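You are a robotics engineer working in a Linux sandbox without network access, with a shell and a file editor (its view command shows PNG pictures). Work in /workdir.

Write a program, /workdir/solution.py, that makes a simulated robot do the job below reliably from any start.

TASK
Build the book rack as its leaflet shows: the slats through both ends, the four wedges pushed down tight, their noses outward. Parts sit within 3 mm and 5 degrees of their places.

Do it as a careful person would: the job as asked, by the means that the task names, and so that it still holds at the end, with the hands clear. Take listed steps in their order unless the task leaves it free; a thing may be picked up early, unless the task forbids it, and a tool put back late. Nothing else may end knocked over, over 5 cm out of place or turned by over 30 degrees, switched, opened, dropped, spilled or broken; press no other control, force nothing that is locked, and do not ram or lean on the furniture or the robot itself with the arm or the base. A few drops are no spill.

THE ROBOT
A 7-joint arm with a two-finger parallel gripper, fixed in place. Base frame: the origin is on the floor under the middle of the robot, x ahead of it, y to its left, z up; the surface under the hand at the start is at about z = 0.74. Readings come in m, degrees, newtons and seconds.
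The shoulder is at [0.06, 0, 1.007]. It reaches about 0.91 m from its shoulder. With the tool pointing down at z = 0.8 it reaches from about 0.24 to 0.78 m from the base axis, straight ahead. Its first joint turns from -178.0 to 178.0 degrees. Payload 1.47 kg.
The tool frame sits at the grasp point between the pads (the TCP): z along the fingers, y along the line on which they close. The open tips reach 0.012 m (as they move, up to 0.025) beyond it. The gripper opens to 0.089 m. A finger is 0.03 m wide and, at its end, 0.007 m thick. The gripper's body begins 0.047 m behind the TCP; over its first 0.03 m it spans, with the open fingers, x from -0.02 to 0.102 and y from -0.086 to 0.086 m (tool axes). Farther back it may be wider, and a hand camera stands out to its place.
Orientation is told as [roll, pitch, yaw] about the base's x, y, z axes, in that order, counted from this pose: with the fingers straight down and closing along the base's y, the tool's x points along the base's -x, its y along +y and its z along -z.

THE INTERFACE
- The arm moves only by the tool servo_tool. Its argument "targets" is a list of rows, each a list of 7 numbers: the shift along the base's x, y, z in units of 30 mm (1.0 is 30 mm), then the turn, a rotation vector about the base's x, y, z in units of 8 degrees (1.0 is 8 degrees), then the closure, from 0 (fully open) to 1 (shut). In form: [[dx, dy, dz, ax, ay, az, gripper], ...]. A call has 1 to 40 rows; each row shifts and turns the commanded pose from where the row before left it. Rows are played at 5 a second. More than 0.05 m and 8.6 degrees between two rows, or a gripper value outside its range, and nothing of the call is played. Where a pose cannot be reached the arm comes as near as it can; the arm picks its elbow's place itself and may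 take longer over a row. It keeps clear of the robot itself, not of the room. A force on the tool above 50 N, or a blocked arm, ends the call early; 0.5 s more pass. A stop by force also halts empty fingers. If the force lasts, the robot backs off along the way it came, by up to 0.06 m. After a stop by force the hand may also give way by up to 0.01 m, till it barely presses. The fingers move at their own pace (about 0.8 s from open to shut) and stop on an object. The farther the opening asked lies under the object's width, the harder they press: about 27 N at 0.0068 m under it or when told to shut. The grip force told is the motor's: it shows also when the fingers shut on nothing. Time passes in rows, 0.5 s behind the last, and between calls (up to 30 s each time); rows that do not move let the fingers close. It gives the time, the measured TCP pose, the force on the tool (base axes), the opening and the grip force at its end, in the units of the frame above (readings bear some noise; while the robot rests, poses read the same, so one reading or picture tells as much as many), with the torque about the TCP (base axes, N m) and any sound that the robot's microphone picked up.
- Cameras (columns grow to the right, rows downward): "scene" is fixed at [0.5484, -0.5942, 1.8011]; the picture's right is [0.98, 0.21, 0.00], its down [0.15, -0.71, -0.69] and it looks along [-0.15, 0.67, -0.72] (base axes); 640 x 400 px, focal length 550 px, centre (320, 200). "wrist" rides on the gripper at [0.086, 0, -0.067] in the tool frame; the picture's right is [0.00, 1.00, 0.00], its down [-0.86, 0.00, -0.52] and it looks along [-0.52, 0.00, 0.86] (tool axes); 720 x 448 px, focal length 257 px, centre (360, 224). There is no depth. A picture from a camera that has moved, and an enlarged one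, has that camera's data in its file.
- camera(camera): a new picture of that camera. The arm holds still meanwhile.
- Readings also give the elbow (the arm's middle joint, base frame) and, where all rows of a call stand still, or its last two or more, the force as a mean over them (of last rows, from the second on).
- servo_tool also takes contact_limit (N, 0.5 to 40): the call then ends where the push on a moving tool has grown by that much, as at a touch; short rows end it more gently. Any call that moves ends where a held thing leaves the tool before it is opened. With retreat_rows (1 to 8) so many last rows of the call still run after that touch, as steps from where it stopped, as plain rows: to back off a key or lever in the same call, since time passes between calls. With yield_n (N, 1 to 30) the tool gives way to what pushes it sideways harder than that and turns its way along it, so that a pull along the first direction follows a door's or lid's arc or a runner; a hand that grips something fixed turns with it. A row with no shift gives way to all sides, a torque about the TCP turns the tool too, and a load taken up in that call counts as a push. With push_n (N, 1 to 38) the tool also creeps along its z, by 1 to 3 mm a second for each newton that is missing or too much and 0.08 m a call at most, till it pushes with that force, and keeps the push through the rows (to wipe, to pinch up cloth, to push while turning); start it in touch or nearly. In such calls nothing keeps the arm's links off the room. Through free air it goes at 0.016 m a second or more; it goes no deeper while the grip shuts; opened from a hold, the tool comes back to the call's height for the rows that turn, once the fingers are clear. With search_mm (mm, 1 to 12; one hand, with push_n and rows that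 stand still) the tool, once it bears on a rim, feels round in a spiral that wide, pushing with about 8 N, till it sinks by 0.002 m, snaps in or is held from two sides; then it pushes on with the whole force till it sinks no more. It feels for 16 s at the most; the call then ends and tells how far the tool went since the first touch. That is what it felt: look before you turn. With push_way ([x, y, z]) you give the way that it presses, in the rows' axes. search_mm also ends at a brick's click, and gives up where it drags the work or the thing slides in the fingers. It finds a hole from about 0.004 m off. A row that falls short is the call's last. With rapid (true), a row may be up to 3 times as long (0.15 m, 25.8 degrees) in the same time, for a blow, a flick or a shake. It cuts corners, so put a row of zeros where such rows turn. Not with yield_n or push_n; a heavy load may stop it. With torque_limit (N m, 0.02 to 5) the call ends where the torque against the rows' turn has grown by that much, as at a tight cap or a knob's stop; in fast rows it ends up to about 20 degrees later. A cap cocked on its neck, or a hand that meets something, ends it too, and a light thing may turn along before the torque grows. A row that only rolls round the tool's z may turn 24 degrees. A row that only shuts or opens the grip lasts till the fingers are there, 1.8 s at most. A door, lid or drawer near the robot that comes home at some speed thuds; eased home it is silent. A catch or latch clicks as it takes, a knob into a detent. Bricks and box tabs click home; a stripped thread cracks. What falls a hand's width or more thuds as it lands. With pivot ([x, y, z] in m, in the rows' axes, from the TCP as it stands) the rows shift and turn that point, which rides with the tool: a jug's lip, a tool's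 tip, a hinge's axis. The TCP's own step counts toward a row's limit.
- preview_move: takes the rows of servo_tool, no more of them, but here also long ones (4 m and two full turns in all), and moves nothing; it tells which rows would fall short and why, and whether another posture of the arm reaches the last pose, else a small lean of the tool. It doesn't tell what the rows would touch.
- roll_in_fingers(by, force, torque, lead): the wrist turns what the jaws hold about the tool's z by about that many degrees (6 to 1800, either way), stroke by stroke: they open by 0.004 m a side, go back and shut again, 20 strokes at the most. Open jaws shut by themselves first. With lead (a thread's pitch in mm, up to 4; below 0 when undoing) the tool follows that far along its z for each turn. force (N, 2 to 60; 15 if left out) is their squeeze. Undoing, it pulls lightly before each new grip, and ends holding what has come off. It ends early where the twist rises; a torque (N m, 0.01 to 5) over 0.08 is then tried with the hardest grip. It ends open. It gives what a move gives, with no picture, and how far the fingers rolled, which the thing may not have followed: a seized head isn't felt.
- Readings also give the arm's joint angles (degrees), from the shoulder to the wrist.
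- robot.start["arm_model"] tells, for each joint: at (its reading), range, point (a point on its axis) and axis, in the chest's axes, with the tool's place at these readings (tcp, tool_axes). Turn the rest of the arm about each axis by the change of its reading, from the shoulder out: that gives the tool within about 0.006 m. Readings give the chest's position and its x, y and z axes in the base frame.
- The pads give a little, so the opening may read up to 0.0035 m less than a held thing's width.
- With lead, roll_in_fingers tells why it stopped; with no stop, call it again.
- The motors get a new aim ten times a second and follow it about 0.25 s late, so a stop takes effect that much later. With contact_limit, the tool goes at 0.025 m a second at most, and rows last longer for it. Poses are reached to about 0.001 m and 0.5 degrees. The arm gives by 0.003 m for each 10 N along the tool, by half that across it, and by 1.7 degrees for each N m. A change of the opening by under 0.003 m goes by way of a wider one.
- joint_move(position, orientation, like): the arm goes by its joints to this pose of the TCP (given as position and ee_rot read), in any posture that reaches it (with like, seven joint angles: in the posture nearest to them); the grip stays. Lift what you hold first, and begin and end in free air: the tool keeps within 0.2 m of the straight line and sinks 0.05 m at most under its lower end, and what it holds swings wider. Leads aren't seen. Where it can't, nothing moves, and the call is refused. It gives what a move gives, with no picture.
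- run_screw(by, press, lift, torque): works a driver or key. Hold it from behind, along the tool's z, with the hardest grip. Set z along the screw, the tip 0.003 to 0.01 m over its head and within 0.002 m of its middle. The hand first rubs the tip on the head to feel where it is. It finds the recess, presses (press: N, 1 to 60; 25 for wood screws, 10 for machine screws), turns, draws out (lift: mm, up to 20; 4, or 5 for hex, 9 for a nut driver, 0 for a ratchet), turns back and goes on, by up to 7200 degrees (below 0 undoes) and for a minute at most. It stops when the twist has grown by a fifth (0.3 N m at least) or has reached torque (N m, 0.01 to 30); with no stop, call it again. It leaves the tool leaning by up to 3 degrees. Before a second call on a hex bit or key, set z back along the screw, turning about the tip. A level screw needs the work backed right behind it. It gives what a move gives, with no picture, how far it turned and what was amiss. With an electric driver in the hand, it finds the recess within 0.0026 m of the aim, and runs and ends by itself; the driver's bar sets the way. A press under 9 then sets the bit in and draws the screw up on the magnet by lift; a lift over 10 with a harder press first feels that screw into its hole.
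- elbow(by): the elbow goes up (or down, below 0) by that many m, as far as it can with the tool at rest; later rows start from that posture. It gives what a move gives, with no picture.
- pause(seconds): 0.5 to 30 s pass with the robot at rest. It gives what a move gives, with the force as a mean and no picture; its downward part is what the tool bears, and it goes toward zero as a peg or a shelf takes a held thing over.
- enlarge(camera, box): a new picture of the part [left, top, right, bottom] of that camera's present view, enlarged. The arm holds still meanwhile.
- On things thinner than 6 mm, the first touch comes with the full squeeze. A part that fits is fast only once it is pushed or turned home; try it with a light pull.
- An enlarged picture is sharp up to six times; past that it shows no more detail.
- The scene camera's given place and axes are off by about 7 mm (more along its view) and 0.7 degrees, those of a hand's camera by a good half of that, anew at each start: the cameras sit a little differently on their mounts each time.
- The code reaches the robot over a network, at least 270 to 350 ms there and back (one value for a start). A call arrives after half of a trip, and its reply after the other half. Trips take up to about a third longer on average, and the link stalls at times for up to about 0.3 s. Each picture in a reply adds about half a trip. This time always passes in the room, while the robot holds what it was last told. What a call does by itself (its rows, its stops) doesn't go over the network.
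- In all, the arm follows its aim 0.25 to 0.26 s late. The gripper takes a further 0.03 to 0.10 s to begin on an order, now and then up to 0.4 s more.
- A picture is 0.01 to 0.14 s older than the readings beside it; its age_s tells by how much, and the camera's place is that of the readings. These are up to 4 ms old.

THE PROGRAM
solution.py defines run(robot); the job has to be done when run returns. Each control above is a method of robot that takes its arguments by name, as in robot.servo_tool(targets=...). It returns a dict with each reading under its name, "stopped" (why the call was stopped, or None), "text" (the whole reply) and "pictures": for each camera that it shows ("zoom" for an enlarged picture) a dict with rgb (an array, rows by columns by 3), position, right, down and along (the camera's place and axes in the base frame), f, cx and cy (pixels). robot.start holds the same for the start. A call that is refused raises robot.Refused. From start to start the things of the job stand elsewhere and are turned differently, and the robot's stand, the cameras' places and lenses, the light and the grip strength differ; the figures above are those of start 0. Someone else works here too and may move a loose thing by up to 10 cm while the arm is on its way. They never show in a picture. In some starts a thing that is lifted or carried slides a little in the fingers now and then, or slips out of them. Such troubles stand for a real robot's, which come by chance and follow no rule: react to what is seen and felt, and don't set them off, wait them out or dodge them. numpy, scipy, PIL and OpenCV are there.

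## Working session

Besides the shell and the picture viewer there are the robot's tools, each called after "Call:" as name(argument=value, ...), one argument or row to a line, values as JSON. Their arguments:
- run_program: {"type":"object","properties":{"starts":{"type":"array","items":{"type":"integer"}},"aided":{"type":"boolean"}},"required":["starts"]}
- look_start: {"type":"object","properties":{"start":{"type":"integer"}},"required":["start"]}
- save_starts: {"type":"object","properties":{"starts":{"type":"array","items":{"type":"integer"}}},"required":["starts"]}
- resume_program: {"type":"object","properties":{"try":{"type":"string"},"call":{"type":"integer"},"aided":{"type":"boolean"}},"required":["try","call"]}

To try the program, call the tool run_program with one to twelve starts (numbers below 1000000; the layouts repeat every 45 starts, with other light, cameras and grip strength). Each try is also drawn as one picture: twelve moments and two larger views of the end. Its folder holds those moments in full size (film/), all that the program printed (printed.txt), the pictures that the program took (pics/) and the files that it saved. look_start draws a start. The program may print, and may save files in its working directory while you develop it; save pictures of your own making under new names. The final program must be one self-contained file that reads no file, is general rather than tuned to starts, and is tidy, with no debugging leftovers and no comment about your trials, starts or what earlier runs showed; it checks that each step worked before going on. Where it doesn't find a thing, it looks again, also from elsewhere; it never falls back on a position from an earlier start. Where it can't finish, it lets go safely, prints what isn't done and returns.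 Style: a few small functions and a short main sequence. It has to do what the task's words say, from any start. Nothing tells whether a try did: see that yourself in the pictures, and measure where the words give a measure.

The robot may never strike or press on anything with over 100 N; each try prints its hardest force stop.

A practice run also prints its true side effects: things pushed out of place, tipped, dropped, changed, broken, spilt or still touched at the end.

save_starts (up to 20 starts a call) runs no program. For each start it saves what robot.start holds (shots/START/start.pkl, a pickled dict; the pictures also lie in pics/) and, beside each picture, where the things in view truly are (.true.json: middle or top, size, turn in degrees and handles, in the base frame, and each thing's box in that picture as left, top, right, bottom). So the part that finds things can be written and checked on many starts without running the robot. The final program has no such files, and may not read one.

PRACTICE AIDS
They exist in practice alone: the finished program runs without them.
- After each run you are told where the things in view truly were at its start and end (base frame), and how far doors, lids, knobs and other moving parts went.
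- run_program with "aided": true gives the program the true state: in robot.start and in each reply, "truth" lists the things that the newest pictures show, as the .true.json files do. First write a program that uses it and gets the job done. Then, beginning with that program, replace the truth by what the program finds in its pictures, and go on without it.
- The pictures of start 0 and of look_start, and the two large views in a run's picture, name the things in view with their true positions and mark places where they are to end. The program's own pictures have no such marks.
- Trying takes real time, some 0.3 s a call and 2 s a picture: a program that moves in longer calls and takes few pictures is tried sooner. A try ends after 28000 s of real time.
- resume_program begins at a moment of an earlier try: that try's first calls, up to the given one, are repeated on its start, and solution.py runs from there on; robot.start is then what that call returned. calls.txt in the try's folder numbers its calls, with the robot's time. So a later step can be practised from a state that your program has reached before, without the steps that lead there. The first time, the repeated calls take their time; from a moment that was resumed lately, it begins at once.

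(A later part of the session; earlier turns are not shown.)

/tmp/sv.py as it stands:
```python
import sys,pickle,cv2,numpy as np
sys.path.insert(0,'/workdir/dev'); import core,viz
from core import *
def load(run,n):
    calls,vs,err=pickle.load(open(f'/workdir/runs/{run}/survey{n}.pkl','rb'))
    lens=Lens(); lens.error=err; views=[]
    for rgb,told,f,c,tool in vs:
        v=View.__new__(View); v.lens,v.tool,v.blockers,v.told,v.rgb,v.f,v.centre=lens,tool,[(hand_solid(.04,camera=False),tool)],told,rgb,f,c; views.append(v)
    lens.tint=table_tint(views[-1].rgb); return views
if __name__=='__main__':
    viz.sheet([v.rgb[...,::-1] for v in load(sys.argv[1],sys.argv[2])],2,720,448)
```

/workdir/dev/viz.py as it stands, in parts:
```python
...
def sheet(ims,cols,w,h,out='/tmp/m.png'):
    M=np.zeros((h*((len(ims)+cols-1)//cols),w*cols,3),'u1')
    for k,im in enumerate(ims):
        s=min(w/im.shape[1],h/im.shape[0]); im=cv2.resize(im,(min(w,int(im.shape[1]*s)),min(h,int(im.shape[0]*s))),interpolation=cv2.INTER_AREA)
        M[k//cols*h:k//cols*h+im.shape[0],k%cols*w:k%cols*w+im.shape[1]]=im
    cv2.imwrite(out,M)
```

```bash
cd /workdir/runs; python3 /tmp/ins.py 037; for s in 5 8 15; do echo == $s; grep -h "opening\|   base\|   ft\|bare\|PRINT\|held:" 037_start$s/log.txt | cut -c1-150; done
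```

```text
== 5
   held: width 0.0179 grip 27.9 [ 0. -0. 83. 180. 0. -90.]
   opening 40.3 -> 42.1 F 5.5
   opening 40.7 -> 42.1 F 6.0
   opening 41.2 -> 42.1 F 3.4
   held: width 0.0421 grip 3.4 [ 15. 0. 19.2 180. 0. 180. ]
   base [ 0.8 0.1 -1.1 1.7 1.1 0. ] w 0.0421 3.0 slat [-59.8 1.8 0.6 -0.1 0.4 -0.8]
   ft [-0.7 0. -0.2 -1.9 1.2 -5. ] w 0.0421 3.1 slat [-28.5 0.6 -0.1 -0.1 0.5 -0.9]
   bare 29.0
   ft [-0.8 -0.5 0.8 -0.6 -2.8 -0. ] w 0.0421 2.8 slat [-16.2 1.1 -0.7 -0.2 -0.5 -0.8]
   bare 17.0
   ft [-0.4 -0.3 0.8 -1.9 1.2 1. ] w 0.0421 2.8 slat [ 3.5 -0.4 -1.5 -0.2 -0.8 -1. ]
   bare 3.5
PRINT the first slat: the slat is not home
   opening 40.3 -> 41.8 F 5.6
   opening 40.7 -> 41.8 F 5.2
   held: width 0.0418 grip 5.2 [ 15. 0. 19.2 180. 0. 180. ]
   base [ 0.4 0.2 -2.9 -0.8 6.7 4. ] w 0.0418 4.9 slat [-3.5 0.3 0.3 0.1 0.5 -0.5]
   ft [-1.5 -0.3 1.6 -2.8 -6.6 -6. ] w 0.0418 5.1 slat [ 3.6 -0.2 0.1 0.1 0.3 -0.6]
   bare -0.7
   opening 40.3 -> 41.8 F 5.9
   opening 40.8 -> 41.8 F 5.3
   held: width 0.0418 grip 5.3 [ 15. 0. 19.2 180. 0. 180. ]
   base [-0.4 0.2 0.3 0.8 0.5 0. ] w 0.0418 5.5 slat [-59.6 -1.2 -0.3 -0.2 0.2 0.3]
   ft [ 0.1 -1.2 -0.5 0.8 0.5 2. ] w 0.0418 5.3 slat [-27.9 -1.3 -1.7 -0.1 0.1 0.5]
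   bare 0.0
   ft [-0.8 -0.1 -1. 2. 6.1 2. ] w 0.0418 5.9 slat [-14.3 -1. -1.5 -0. -1. 0.6]
   bare 32.3
   ft [ 0.3 0.3 -0.5 -0.3 -1.4 1. ] w 0.0418 5.5 slat [-13.8 -4.7 -1.7 0. -1.1 2.6]
   ft [-1.3 0.3 -0.4 0.4 7.2 2. ] w 0.0418 5.7 slat [-2. -5.2 -2.2 0. -1. 2.7]
   bare 28.5
   ft [ 1.4 -0.9 -0.8 0.5 -5.4 -7.1] w 0.0418 5.8 slat [-1.1 -8.3 -2.1 0.1 -1.5 4.5]
   ft [ 1.1 -0.4 -0. 0.4 3.5 1. ] w 0.0418 5.9 slat [11. -8.6 -0.6 0.2 -1.3 4.6]
   bare 23.3
   ft [-0.1 -1.1 -0.4 -1.3 -1.9 -0. ] w 0.0418 5.5 slat [ 11.9 -11.3 -0.5 0.2 -0.9 6.5]
   ft [-1.9 0.4 -0.3 1.4 6.2 4. ] w 0.0418 5.2 slat [23.8 -9.3 -1.8 0.2 -0.8 6.8]
   bare 16.8
   ft [ 1.2 -0.8 -0.1 -1.1 -5. -7. ] w 0.0418 5.9 slat [ 24.8 -13. -2. 0.1 -1.5 8.4]
   ft [-0.3 1.1 0.6 6.6 7.3 3.9] w 0.0418 5.5 slat [44.2 -9.6 -0.7 0.2 -1.2 8.6]
   bare 0.0
== 8
   held: width 0.018 grip 28.3 [ 0. -0. 83. 180. 0. -90.]
   opening 40.3 -> 42.0 F 3.3
   held: width 0.042 grip 3.3 [ 15. 0. 19.2 180. 0. 180. ]
   base [ 0.2 -0.1 -0.9 1.4 -2.5 -1. ] w 0.042 3.7 slat [-60.4 2.2 0.6 -0. 0.2 -0.8]
   ft [-0.2 -0.4 -0.2 -1. 0.3 0. ] w 0.042 3.3 slat [-29.7 1.7 -0.7 -0. 0.2 -0.8]
   bare 29.3
   ft [-0.5 0.4 0.2 0.8 -4.4 -3. ] w 0.042 3.1 slat [-16.4 1.4 -1.2 0. -0.8 -0.8]
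   bare 15.0
   ft [-1.1 0.2 0.8 -5.6 2.6 -2.9] w 0.042 3.2 slat [ 3.1 2. -0.8 0. -0.9 -0.8]
   bare 3.8
PRINT the first slat: the slat is not home
   opening 40.3 -> 41.9 F 5.3
   held: width 0.0419 grip 5.3 [ 15. 0. 19.2 180. 0. 180. ]
   base [ 0.4 -0.5 -1.6 1.7 7.8 2. ] w 0.0419 5.1 slat [-5.2 1.6 1.6 -0.1 0.9 -1. ]
   ft [-1. 0.6 0.9 -1.7 -7.8 -3. ] w 0.0419 5.3 slat [ 3. 1.3 1.8 -0.2 0.8 -1.1]
   bare 2.3
PRINT the first slat: the slat is not home
   opening 40.3 -> 42.2 F 5.8
   opening 40.8 -> 42.2 F 3.0
   held: width 0.0422 grip 3.0 [ 15. 0. 19.2 180. 0. 180. ]
   base [ 0.4 0.5 -1.9 1. 4.9 1. ] w 0.0422 2.7 slat [-3.6 0.8 0.8 0.1 0.6 -0.6]
   ft [-1.5 -0.4 1.2 -1. -4.9 -0. ] w 0.0422 2.8 slat [ 3.2 0.8 1. 0.1 0.6 -0.7]
   bare -0.2
   opening 40.3 -> 42.1 F 5.1
   held: width 0.0421 grip 5.1 [ 15. 0. 19.2 180. 0. 180. ]
   base [ 0.4 0.4 -0.8 2. -5.5 0.9] w 0.0421 5.1 slat [-59.5 -1.4 2.2 -0.4 0.7 0.6]
   ft [-0.5 0.2 -0.9 1.3 6.8 2.1] w 0.0421 6.0 slat [-27.6 -1.6 0.8 -0.4 0.8 0.7]
   bare 31.0
   ft [ 0.2 -0.7 0.1 -2.7 1.5 5. ] w 0.0421 5.2 slat [-15.1 -1.1 -0.2 -0.3 0. 0.9]
   bare 21.8
   ft [-0.7 -1. 0.9 3.2 5.4 4. ] w 0.0421 5.3 slat [-1. -0.4 -0.2 -0.4 -0.6 0.8]
   bare 19.8
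   ft [-1.3 -0.4 -0.1 3.7 7.2 6. ] w 0.0421 5.6 slat [-1. -4.7 0.3 -0.2 -0.7 2.9]
   ft [-0.8 0.4 0.4 -1.1 0.1 4. ] w 0.0421 5.3 slat [20.5 -3.5 -0.2 -0.2 -0.8 2.9]
   bare -1.7
== 15
   held: width 0.0183 grip 27.5 [ 0. -0. 83. 180. 0. -90.]
   opening 40.3 -> 42.0 F 5.3
   held: width 0.042 grip 5.3 [ 15. 0. 19.2 180. 0. 180. ]
   base [ 0.2 0.2 0.6 -0.8 -2.1 -1. ] w 0.042 5.6 slat [-60.1 1.1 0.5 0. 0.2 -0.3]
   ft [-0.3 -0. -1.4 2.8 2.3 -0. ] w 0.042 6.1 slat [-28. 0.4 -0.7 0. 0.2 -0.3]
   bare 29.8
   ft [-0.3 -0.8 -1.3 2.8 2.3 3. ] w 0.042 5.6 slat [-15.2 -0.2 -0.8 0. -0.8 -0.2]
   bare 27.0
   ft [-0.6 0.3 -0.1 2.6 3.4 1. ] w 0.042 5.2 slat [-15.1 3.9 -1.1 0.1 -0.5 -2.4]
   ft [-1.8 -0.3 -0.2 -1. 0.8 4. ] w 0.042 5.2 slat [-2.1 2.8 -0.9 0.1 -0.5 -2.4]
   bare 27.0
   ft [-0.2 0.3 -0.5 -3.8 0.2 8.1] w 0.042 5.3 slat [-1.3 6.9 -1.1 0.1 -0.9 -4.6]
   ft [-1.2 -0.9 -0.9 0. 6. -2. ] w 0.042 6.0 slat [10.8 5.9 -1.3 0.1 -0.8 -4.6]
   bare 27.3
   ft [-0.2 -0.5 -0.9 -2. 0.5 -3.9] w 0.042 5.7 slat [11.4 9.9 -1.2 0.1 -0.8 -6.6]
   ft [-1. -0.8 0.4 -0.7 3.8 -3. ] w 0.042 5.1 slat [24.6 8.4 -1.3 -0. -0.8 -6.5]
   bare 26.8
   ft [-0.1 -1.3 -0.2 -1.7 -0.6 -1. ] w 0.042 5.9 slat [25.4 11.7 -1.3 -0. -0.8 -8.5]
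   ft [-0.8 -0.7 -0.7 -0.5 2.8 -1. ] w 0.042 5.5 slat [37.6 9.6 -1.4 0.1 -0.8 -8.5]
   bare 27.0
   ft [-0.1 0.3 -1.6 0.8 2.1 4. ] w 0.042 6.0 slat [ 38. 13.2 -1.3 0.1 -0.8 -10.4]
PRINT the first slat: an end is not where it was
   opening 40.3 -> 42.3 F 7.9
   opening 41.3 -> 42.3 F 0.7
   opening 40.5 -> 42.3 F 7.7
   opening 41.4 -> 42.3 F 0.2
PRINT the first slat: the fingers missed a slat
   opening 40.3 -> 42.1 F 5.1
   held: width 0.0421 grip 5.1 [ 15. 0. 19.2 180. 0. 180. ]
   base [ 1.4 -0. 1. 0.3 -1. -4. ] w 0.0421 5.0 slat [-27.1 1.8 0.6 -0.2 0.6 -1. ]
   ft [-1.6 0.5 -0.5 -2.7 5.5 6. ] w 0.0421 4.6 slat [-13.7 1.7 0.6 -0.2 0.6 -1. ]
   bare 12.0
   ft [-1.5 -0.2 -0.3 -4. 3. 2. ] w 0.0421 4.8 slat [ 2.9 0.7 -0.7 -0.2 0.1 -1. ]
   bare -1.0
   opening 40.3 -> 42.2 F 8.1
   opening 41.3 -> 42.2 F 3.1
   held: width 0.0422 grip 3.1 [ 15. 0. 19.2 180. 0. 180. ]
   opening 40.3 -> 41.9 F 5.3
   held: width 0.0419 grip 5.3 [ 15. 0. 19.2 180. 0. 180. ]
   base [ 0. -0.1 -0.7 -1.3 -2.5 3. ] w 0.0419 5.1 slat [-60.3 -1.2 1.6 -0.1 0.5 0.6]
   ft [-0.4 0.2 0.8 2.3 2.8 -1. ] w 0.0419 5.3 slat [-27.7 -1.4 0.5 -0.1 0.5 0.6]
   bare 29.3
   ft [-0.8 0.7 0.5 0.5 5.4 -0. ] w 0.0419 5.5 slat [-15.6 -0.7 -0.2 -0.1 -0.2 0.8]
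   bare 26.3
   ft [ 1.1 -0.1 1. -5.6 -2.4 -0.8] w 0.0419 5.1 slat [-15.2 -4.4 -0.3 -0.1 -0.5 3.1]
   ft [-1.8 -0. 0.5 -1.3 4.9 0. ] w 0.0419 5.2 slat [-2.5 -4. -0.7 -0.1 -0.4 3.1]
   bare 26.5
   ft [ 1.3 -0. 0.8 -0.8 -1.1 3.1] w 0.0419 5.4 slat [-2.1 -7.8 -0.6 -0.1 -0.6 5.2]
   ft [-0.4 0.8 0.1 2.6 1.7 -1. ] w 0.0419 4.8 slat [10.6 -7.2 -0.8 -0.1 -0.5 5.2]
   bare 26.5
   ft [ 0.3 1.5 0.8 4. -0.1 2.9] w 0.0419 5.1 slat [ 11.9 -10.2 -1. -0. -0.5 6.9]
   ft [-0.5 0. 0.2 -0.5 1.1 -3. ] w 0.0419 4.7 slat [23.9 -8.2 -1. 0.1 -0.4 6.9]
   bare 23.5
   ft [ 0.8 0.1 0.2 -1.4 0.1 -2.9] w 0.0419 5.7 slat [ 24.5 -12. -1.1 0. -0.5 9. ]
   ft [-0.7 -0.2 1. -3.6 1.8 -1.9] w 0.0419 5.2 slat [37.6 -9.7 -1.3 0. -0.4 9. ]
   bare 20.5
   ft [-0.4 0.3 0.5 1.1 4.5 -3. ] w 0.0419 5.3 slat [ 38.8 -14.1 -1.5 0.1 -0.5 11.2]
PRINT the second slat: an end is not where it was
   opening 40.3 -> 42.1 F 5.5
   opening 40.7 -> 42.1 F 5.5
   opening 41.1 -> 42.1 F 5.9
   opening 41.5 -> 42.1 F 2.1
   held: width 0.0421 grip 2.1 [ 15. 0. 19.2 180. 0. 180. ]
   base [-0.9 0.6 -0.8 0.9 0. 7. ] w 0.0421 2.3 slat [-20.4 -1.4 0.4 0. 0.4 0.9]
   ft [ 0.4 0.4 0.6 3.1 -0.6 -2. ] w 0.0421 3.5 slat [-8.1 -1.6 -0.4 0.1 0.5 0.9]
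   bare 6.3
   ft [-0.3 -1.2 0.7 -0.1 2. -1. ] w 0.0421 2.6 slat [ 2.6 -1.8 -1.9 0. -1. 0.9]
   bare -1.7Traceback (most recent call last):
  File "/tmp/ins.py", line 10, in <module>
    h=L[hi].split(); pk=P(L[hi-1]) if 'pose' in L[hi-1] else P(L[hi-2])
                                                             ~^^^^^^^^^
  File "/tmp/ins.py", line 7, in <lambda>
    P=lambda l:[float(x) for x in l.split('pose [')[1].rstrip(']').split()]
                                  ~~~~~~~~~~~~~~~~~^^^
IndexError: list index out of range
```

```bash
cd /workdir/runs; sed -i "s/pk=P(L\[hi-1\]) if 'pose' in L\[hi-1\] else P(L\[hi-2\])/pk=P([x for x in L[:hi] if 'pose' in x][-1])/" /tmp/ins.py; python3 /tmp/ins.py 037 | sed 's/off 15. //; s/| z 74.\.. r-*0\.. //'; grep -h -B6 -A3 "PRINT" 037_start14/log.txt | cut -c1-200;  grep -h -A12 "fit_slat 1" 037_start7/log.txt | head -14| cut -c1-200
```

```text
start0 -1 w 0.042 F 5.2 pick z767.8 r0.6 p0.1 pre r-0.1 p-0.1 28.3(r-0.1 p0.1) 14.8(r-0.1 p0.3) 1.3(r-0.1 p-0.1) | mv 3 t -1.1
start0 1 w 0.0418 F 4.9 pick z766.9 r1.0 p-0.1 pre r-0.1 p-0.6 29.3(r-0.0 p-0.3) 15.5(r-0.1 p-0.6) 2.5(r-0.1 p-1.1) | mv 4 t 1.8
start2 -1 w 0.0421 F 4.9 pick z746.5 r0.2 p0.1 pre r-0.3 p-0.1 28.5(r-0.4 p0.1) 15.3(r-0.4 p-0.1) 2.8(r-0.4 p-0.3) | mv 4 t -1.6
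start2 1 w 0.0421 F 4.9 pick z767.0 r0.4 p-0.1 pre r-0.1 p-0.2 31.3(r-0.3 p0.3) 18.5(r-0.3 p0.1) 2.3(r-0.3 p-0.3) | mv 5 t 1.9
start5 -1 w 0.0421 F 3.4 pick z767.4 r0.8 p-0.1 pre r-0.1 p0.0 29.0(r-0.2 p-0.4) 17.0(r-0.2 p-0.7) 3.5(r-0.2 p-1.1) | mv 6 t -1.8
start5 -1 w 0.0418 F 5.2 pick z783.5 r-0.5 p-1.0 pre r-0.5 p-1.0 -0.7(r-0.1 p0.0) | mv 3 t -1.1
start5 1 w 0.0418 F 5.3 pick z767.3 r0.9 p-0.2 pre r-0.3 p-0.2 0.0(r-0.4 p-1.1) 32.3(r-0.4 p-0.9) 28.5(r-0.3 p-1.3) 23.3(r-0.2 p-0.7) 16.8(r-0.2 p-1.2) 0.0(r-0.1 p-0.5) | mv 39 t 7.3
start7 -1 w 0.0418 F 2.9 pick z767.5 r0.6 p-0.1 pre r0.0 p-0.4 27.0(r0.1 p-0.7) 16.8(r0.1 p-1.3) 6.8(r0.1 p-0.9) 6.8(r0.1 p-1.3) 1.8(r0.1 p-0.8) | mv 23 t -5.4
start8 -1 w 0.042 F 3.3 pick z768.1 r0.1 p0.2 pre r-0.3 p-0.4 29.3(r-0.2 p-1.0) 15.0(r-0.2 p-1.5) 3.8(r-0.1 p-1.5) | mv 7 t -2.5
start8 -1 w 0.0419 F 5.3 pick z785.2 r0.1 p-1.0 pre r0.1 p-1.0 2.3(r-0.2 p0.6) | mv 6 t -1.8
start8 -1 w 0.0422 F 3.0 pick z785.1 r-0.1 p-1.0 pre r-0.1 p-1.0 -0.2(r-0.2 p-0.4) | mv 3 t -1.4
start8 1 w 0.0421 F 5.1 pick z768.5 r0.4 p0.3 pre r-0.8 p-0.5 31.0(r-0.7 p-0.4) 21.8(r-0.7 p-0.9) 19.8(r-0.7 p-1.0) -1.7(r-0.6 p-1.5) | mv 20 t 2.9
start9 -1 w 0.042 F 4.7 pick z767.3 r0.6 p0.0 pre r0.3 p-0.4 30.8(r0.0 p-0.0) 15.3(r0.0 p-0.5) 0.3(r-0.0 p-0.3) | mv 4 t -1.1
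start9 1 w 0.0423 F 4.0 pick z767.2 r0.4 p0.0 pre r0.2 p-1.3 30.8(r0.0 p0.1) 15.8(r-0.0 p-0.4) 0.0(r-0.0 p-0.6) | mv 4 t 1.6
start14 -1 w 0.042 F 3.8 pick z768.2 r-0.6 p0.1 pre r-0.2 p-1.4 28.5(r-0.1 p-0.3) 14.3(r-0.1 p-0.6) 0.8(r-0.1 p-0.5) | mv 4 t -1.2
start14 1 w 0.0423 F 3.0 off -0. pick z747.2 r0.0 p0.3 pre r-0.2 p-0.3 31.3(r0.0 p-0.7) 17.8(r0.0 p-0.8) 1.3(r0.0 p-1.0) | mv 5 t 1.5
start15 -1 w 0.042 F 5.3 pick z768.3 r-0.0 p0.2 pre r-0.1 p-0.6 29.8(r0.0 p-1.2) 27.0(r-0.0 p-1.2) 27.0(r0.1 p-1.2) 27.3(r0.0 p-1.2) 26.8(r-0.0 p-1.2) 27.0(r0.0 p-1.1) | mv 31 t -12.7
start15 -1 w 0.0421 F 5.1 pick z785.5 r0.5 p-0.8 pre r0.5 p-0.8 12.0(r0.0 p-0.6) -1.0(r0.0 p-1.3) | mv 31 t 2.0
start15 1 w 0.0419 F 5.3 pick z747.8 r-0.0 p0.2 pre r0.1 p-1.3 29.3(r0.1 p-1.2) 26.3(r0.2 p-1.3) 26.5(r0.2 p-1.4) 26.5(r0.2 p-1.2) 23.5(r0.2 p-1.3) 20.5(r0.2 p-1.4) | mv 38 t 10.8
start15 1 w 0.0421 F 2.1 pick z785.4 r-0.1 p-1.0 pre r-0.1 p-1.0 6.3(r-0.7 p-0.8) -1.7(r-0.7 p-1.6) | mv 18 t 0.2
start16 -1 w 0.0418 F 2.0 pick z746.7 r0.5 p-0.0 pre r-0.1 p-0.2 29.3(r-0.1 p0.5) 17.0(r-0.1 p0.2) 1.5(r-0.2 p-0.7) | mv 4 t -1.3
start16 1 w 0.0422 F 5.2 pick z767.3 r0.5 p-0.1 pre r0.3 p-0.4 28.3(r0.2 p-0.2) 17.0(r0.2 p-0.5) 1.3(r0.2 p-0.5) | mv 4 t 1.6
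start17 -1 w 0.0421 F 3.6 pick z766.5 r0.7 p-0.2 pre r-0.6 p0.2 27.3(r-0.6 p0.0) 14.8(r-0.6 p-0.4) -0.7(r-0.6 p-0.4) | mv 2 t -1.1
start17 1 w 0.042 F 4.5 pick z767.0 r0.7 p-0.0 pre r-0.5 p0.3 29.5(r-0.5 p-0.2) 15.5(r-0.5 p-0.6) -0.2(r-0.5 p-0.5) | mv 3 t 1.2
start18 -1 w 0.0422 F 3.5 pick z746.8 r0.8 p0.0 pre r0.1 p0.1 28.3(r-0.2 p-0.0) 16.5(r-0.2 p0.0) 0.0(r-0.2 p-0.3) | mv 3 t -0.9
start18 1 w 0.042 F 5.0 pick z767.5 r0.6 p-0.1 pre r-0.2 p-0.2 29.8(r-0.3 p-0.2) 17.5(r-0.2 p-0.4) -0.2(r-0.2 p-0.8) | mv 4 t 1.2
start19 -1 w 0.0422 F 2.9 pick z746.4 r0.5 p-0.0 pre r0.1 p-0.1 29.3(r0.1 p0.4) 15.0(r0.1 p0.0) 2.0(r0.1 p-0.1) | mv 4 t -1.5
start19 1 w 0.0419 F 4.7 pick z767.3 r0.4 p-0.2 pre r0.2 p-0.1 27.0(r0.6 p-0.4) 14.8(r0.6 p-0.5) 2.5(r0.6 p-0.7) | mv 3 t 1.5
   survey end 0.69 end 0.65 holder 0.58 slat 0.74 slat 0.75 board 0.64 | t82
   ends [299.1 318.7 741.9 -0.1 -0.2 133.5] [ 409.6 222.7 741.9 -0.2 -0.2 -127. ] slats [155.8 554.9 768.4 -1. 0.1 42.6] [218.4 487.6 747.9 0.1 -0.1 49.2] wedges 4
> stand_first_end c36
 > pick an end [ 409.6 222.7 741.9 -0.2 -0.2 -127. ] c36
   route z 1090..1090..917 goal [410. 222.8 899.9 -37. 0.2 -0.2] turn 98 bend 0
   fit 16 an end 0.02 off [0.1 0. 0. 0. 0.1 0.1] pose [ 409.6 222.7 741.9 -0.1 -0.1 -126.9]
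PRINT the first end: an end is not where it was
> let_go an end is not where it was c40
> look_around 1 c42
   survey end 0.07 end 0.72 end 0.06 end 0.28 end 0.70 holder 0.57 slat 0.73 slat 0.75 board 0.64 | t124
> fit_slat 1 c119
 > park an end [505.7 131.3 745.9 -4.5 0. 65.9] [426.1 482.3 741.1 -0.1 0.1 -49.9] c119
  > pick an end [505.7 131.3 745.9 -4.5 0. 65.9] c119
   route z 1090..1090..918 goal [ 499.8 134. 903.6 -204.1 4.5 0. ] turn -69 bend 0
   fit 30 an end 0.69 off [ 0.4 -0.6 0.2 0.2 -0. 0.1] pose [506.4 131.4 746.2 -4.2 -0. 66. ]
   held: width 0.0181 grip 25.0 [ 0. -0. 83. 180. 0. -90.]
  > put [448. 156. 739.6 0. 0. 45. ] c126
   > carry [448. 156. 739.6 0. 0. 45. ] c126
   route z 844..846..839 goal [ 448. 156. 822.6 -225.  0.  0. ] turn -21 bend 0
   fit 31 an end 0.64 off [ 0.1 0.2 0.5 0.1 -0.1 -0. ] pose [447.2 155.6 755.2 0.3 0.3 45.3]
   c133 t247 servo 4 {'cont': 3} at [448.6 155.9 823.7] [0.4, -0.2, 135.3] F [0.5, -0.3, -1.9]  w 0.0181 stopped in row 4: TOUCH 
 > park a slat [282.6 449.7 747.2 -0.2 -0. 43.7] [426.1 482.3 741.1 -0.1 0.1 -49.9] c135
  > pick a slat [282.6 449.7 747.2 -0.2 -0. 43.7] c135
--
```

```bash
cd /workdir/runs; for s in 15 8 19; do echo == $s; awk '/> fit_slat -1/{p=1} p&&/a slat|base|  ft|bare|held|an end/{print; if(++n>17) exit}' 037_start$s/log.txt | cut -c1-150; done; sed -n '/> park a slat/,/PRINT/p' 037_start7/log.txt | head -5 | cut -c1-200
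```

```text
== 15
 > pick a slat [ 79. 601.5 766.4 -0.1 0.2 -135.1] c65
   fit 25 a slat 0.69 off [-1.2 0.4 1.8 0.1 -0. 0.3] pose [ 80.1 602. 768.3 -0.  0.2 -134.8]
   held: width 0.042 grip 5.3 [ 15. 0. 19.2 180. 0. 180. ]
   fit 26 a slat 0.64 off [-0.8 -0.1 0.8 -0.1 0.1 -0.1] pose [406.8 423.1 845.5 -0.3 -8.2 -96. ]
   fit 27 an end 0.61 off [ 0.9 0. -0.1 -0.1 0. 0.3] pose [328.3 255.5 741.8 0.1 0.4 84.3]
   fit 28 a slat 0.62 off [-0.2 0.1 0.4 0. -0.2 0.1] pose [375.5 416.4 785.6 -0.1 -0.6 -95.5]
   base [ 0.2 0.2 0.6 -0.8 -2.1 -1. ] w 0.042 5.6 slat [-60.1 1.1 0.5 0. 0.2 -0.3]
   ft [-0.3 -0. -1.4 2.8 2.3 -0. ] w 0.042 6.1 slat [-28. 0.4 -0.7 0. 0.2 -0.3]
   fit 29 a slat 0.58 off [-0. 0. -0.5 -0. -1. 0.1] pose [372.8 368.7 784.6 0. -1.2 -95.9]
   bare 29.8
   ft [-0.3 -0.8 -1.3 2.8 2.3 3. ] w 0.042 5.6 slat [-15.2 -0.2 -0.8 0. -0.8 -0.2]
   fit 30 a slat 0.57 off [-0.1 0. -0. 0. 0.1 0. ] pose [371.3 356.3 784.7 -0. -1.2 -95.9]
   bare 27.0
   ft [-0.6 0.3 -0.1 2.6 3.4 1. ] w 0.042 5.2 slat [-15.1 3.9 -1.1 0.1 -0.5 -2.4]
   ft [-1.8 -0.3 -0.2 -1. 0.8 4. ] w 0.042 5.2 slat [-2.1 2.8 -0.9 0.1 -0.5 -2.4]
   fit 31 a slat 0.59 off [-0. 0.1 -0. -0. -0.3 0. ] pose [372.8 342.5 784.7 0.1 -1.2 -98.1]
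   bare 27.0
   ft [-0.2 0.3 -0.5 -3.8 0.2 8.1] w 0.042 5.3 slat [-1.3 6.9 -1.1 0.1 -0.9 -4.6]
== 8
 > pick a slat [ 228.2 619.7 766.7 0.2 -0.1 -138.9] c66
   fit 19 a slat 0.72 off [-0.5 0.2 1.4 -0.1 0.3 0. ] pose [ 228.7 619.8 768.1 0.1 0.2 -138.9]
   held: width 0.042 grip 3.3 [ 15. 0. 19.2 180. 0. 180. ]
   fit 20 a slat 0.69 off [ 0.3 0.3 0.4 -0. -0.3 0.1] pose [ 498.5 359.2 845.1 -0.4 -8.4 -164.1]
   fit 21 an end 0.66 off [ 0.1 0.2 -0.1 -0.1 0. 0.6] pose [312. 371.9 741.8 0.1 0.3 16.4]
   fit 22 a slat 0.70 off [ 0. 0. 0.6 -0. -0.3 0.1] pose [ 479.5 386.9 786.2 -0.3 -0.4 -163.8]
   base [ 0.2 -0.1 -0.9 1.4 -2.5 -1. ] w 0.042 3.7 slat [-60.4 2.2 0.6 -0. 0.2 -0.8]
   ft [-0.2 -0.4 -0.2 -1. 0.3 0. ] w 0.042 3.3 slat [-29.7 1.7 -0.7 -0. 0.2 -0.8]
   fit 23 a slat 0.63 off [-0.1 -0. -0.6 0. -1. -0. ] pose [ 436. 372.6 784.7 -0.2 -1. -164.4]
   bare 29.3
   ft [-0.5 0.4 0.2 0.8 -4.4 -3. ] w 0.042 3.1 slat [-16.4 1.4 -1.2 0. -0.8 -0.8]
   fit 24 a slat 0.57 off [ 0. 0. 0.3 0. -0.5 0. ] pose [ 423.1 369.3 785.1 -0.2 -1.5 -164.4]
   bare 15.0
   ft [-1.1 0.2 0.8 -5.6 2.6 -2.9] w 0.042 3.2 slat [ 3.1 2. -0.8 0. -0.9 -0.8]
   fit 25 a slat 0.55 off [-0.1 0. -0.2 0. -0.5 -0. ] pose [ 404.6 363.1 785.3 -0.1 -1.5 -164.4]
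   bare 3.8
   fit 26 an end 0.70 off [-3. 0.4 0. -0. -0. -1.7] pose [305.8 369.8 741.8 0. 0.1 13.9]
   fit 27 a slat 0.76 off [-0.7 -0.4 -0.1 0. -0.2 -0.1] pose [ 405.1 363.2 785.2 -0.1 -1.8 -164.5]
== 19
 > pick a slat [279.5 321.5 747. 0.6 0. 141.5] c65
   fit 19 a slat 0.76 off [ 0.1 -0.9 -0.6 -0. -0. -0. ] pose [280. 322.2 746.4 0.5 -0. 141.5]
   held: width 0.0422 grip 2.9 [ 15. 0. 19.2 180. 0. 180. ]
   fit 20 a slat 0.73 off [-0.8 0. -0.8 -0. -0.5 -0. ] pose [452.2 334. 845.1 0.3 -8.5 140.9]
   fit 21 an end 0.72 off [-0.9 1.2 0.1 0.1 -0. -0. ] pose [355.6 493.3 740.8 -0.1 0. -38.9]
   fit 22 a slat 0.77 off [-0. -0. 0.1 -0.1 0.2 -0. ] pose [462.2 365.6 785.6 0.1 -0.1 141. ]
   base [ 0.3 0.5 -0.8 -2.3 -1.9 -0. ] w 0.0422 2.4 slat [-60.1 1.8 1.3 -0. 0.7 -0.7]
   ft [-0.6 0.3 -0.6 -1.5 6.5 -1. ] w 0.0422 3.1 slat [-28.8 1.3 0.9 -0. 0.7 -0.6]
   fit 23 a slat 0.70 off [ 0. -0. -0. -0. -0.2 0.1] pose [425.6 393. 787.1 0.1 0.4 140.5]
   bare 29.3
   ft [-0.2 0.1 -0.9 5. 0.2 1. ] w 0.0422 3.0 slat [-16.4 1.3 0.7 -0.1 0.5 -0.5]
   fit 24 a slat 0.63 off [ 0. 0. 0.2 -0. -0.3 -0. ] pose [415.6 400.7 786.9 0.1 0. 140.5]
   bare 15.0
   ft [-1.3 -0.6 -0.2 3.9 3.2 -5. ] w 0.0422 2.5 slat [ 3.7 1.6 0.3 -0.1 0.2 -0.7]
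   fit 25 a slat 0.59 off [-0.1 0. -0.6 0. -0.1 -0.1] pose [400.4 413. 786.1 0.1 -0.1 140.4]
   bare 2.0
   fit 26 an end 0.74 off [-1. -0.1 0.1 -0. 0.2 -0.8] pose [352.2 495.5 740.9 -0.1 0.2 -40.4]
   fit 27 a slat 0.77 off [ 0.7 -0.1 -1.5 -0. -1.6 -0.1] pose [400. 413.4 784. 0.1 -1.5 140.3]
 > park a slat [282.6 449.7 747.2 -0.2 -0. 43.7] [426.1 482.3 741.1 -0.1 0.1 -49.9] c135
  > pick a slat [282.6 449.7 747.2 -0.2 -0. 43.7] c135
   > drag [282.6 449.7 747.2 -0.2 -0. 43.7] c135
PRINT the second slat: the hand cannot get at a slat
 > park a slat [282.8 449.7 747.5 -0.4 0.1 43.7] [426.1 482.4 741.4 -0.1 0.1 -50. ] c150
```

```bash
cd /workdir/runs; ls 037_start7/*.pkl | tr '\n' ' '; grep -n "^ *> \|ends" 037_start7/log.txt | head -24 | cut -c1-210; rm -f /tmp/m.png; python3 - <<'E'
import sys; sys.path.insert(0,'/tmp')
from sv import *
v=load('037_start7',150); w=load('037_start7',36)
viz.sheet([w[4].rgb[...,::-1],v[4].rgb[...,::-1]],2,900,560)
E
```

```text
037_start7/state0.pkl 037_start7/state106.pkl 037_start7/state137.pkl 037_start7/state152.pkl 037_start7/state167.pkl 037_start7/state182.pkl 037_start7/state23.pkl 037_start7/state52.pkl 037_start7/survey119.pkl 037_start7/survey13.pkl 037_start7/survey150.pkl 037_start7/survey165.pkl 037_start7/survey180.pkl 037_start7/survey195.pkl 037_start7/survey36.pkl 037_start7/survey65.pkl 1:> look_around 0 c0
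4:   ends [504.9 131.3 745. -4.7 0.5 65.9] [511. 420.8 735.9 -0.4 0.4 61.8] slats [282.6 449.6 742.7 1.4 -0.1 43.7] [204.2 593.5 762.5 0.3 -0.3 44.2] wedges 4
5:> calibrate c13
27:> look_around 0 c23
29:   ends [505.7 131.7 746.1 -4.5 0.1 65.9] [ 510.2 421.6 740.9 -0.1 -0. -117.9] slats [282.6 449.8 747.3 -0. 0. 43.7] [204.2 593.2 768.2 -0.8 0.1 44.3] wedges 4
30:> stand_first_end c36
31: > pick an end [ 510.2 421.6 740.9 -0.1 -0. -117.9] c36
35: > put [444. 464. 740. 0. 0. -44.] c43
36:  > carry [444. 464. 740. 0. 0. -44.] c43
41:> look_around 0 c52
43:   ends [441.7 464.9 740.7 -0.1 0.1 -44.1] [505.7 131.3 745.9 -4.5 0. 65.9] slats [282.5 449.7 746.8 -0.2 -0. 43.8] [203.9 593.1 767.9 -0.6 0.1 44.3] wedges 4
44:> fit_slat -1 c65
45: > stand_first_end c65
46: > pick a slat [ 203.9 593.1 767.9 0.6 -0.1 -135.7] c65
52: > carry [523. 298.6 845.6 0.1 -8.1 135.9] c73
58: > push_slat -1 0.06 c83
79:> look_around 0 c106
81:   ends [426.1 482.3 741.1 -0.1 0.1 -49.9] [505.7 131.3 745.9 -4.5 0. 65.9] slats [282.6 449.7 747.2 -0.2 -0. 43.7] wedges 4
82:> fit_slat 1 c119
83: > park an end [505.7 131.3 745.9 -4.5 0. 65.9] [426.1 482.3 741.1 -0.1 0.1 -49.9] c119
84:  > pick an end [505.7 131.3 745.9 -4.5 0. 65.9] c119
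88:  > put [448. 156. 739.6 0. 0. 45. ] c126
89:   > carry [448. 156. 739.6 0. 0. 45. ] c126
93: > park a slat [282.6 449.7 747.2 -0.2 -0. 43.7] [426.1 482.3 741.1 -0.1 0.1 -49.9] c135
```

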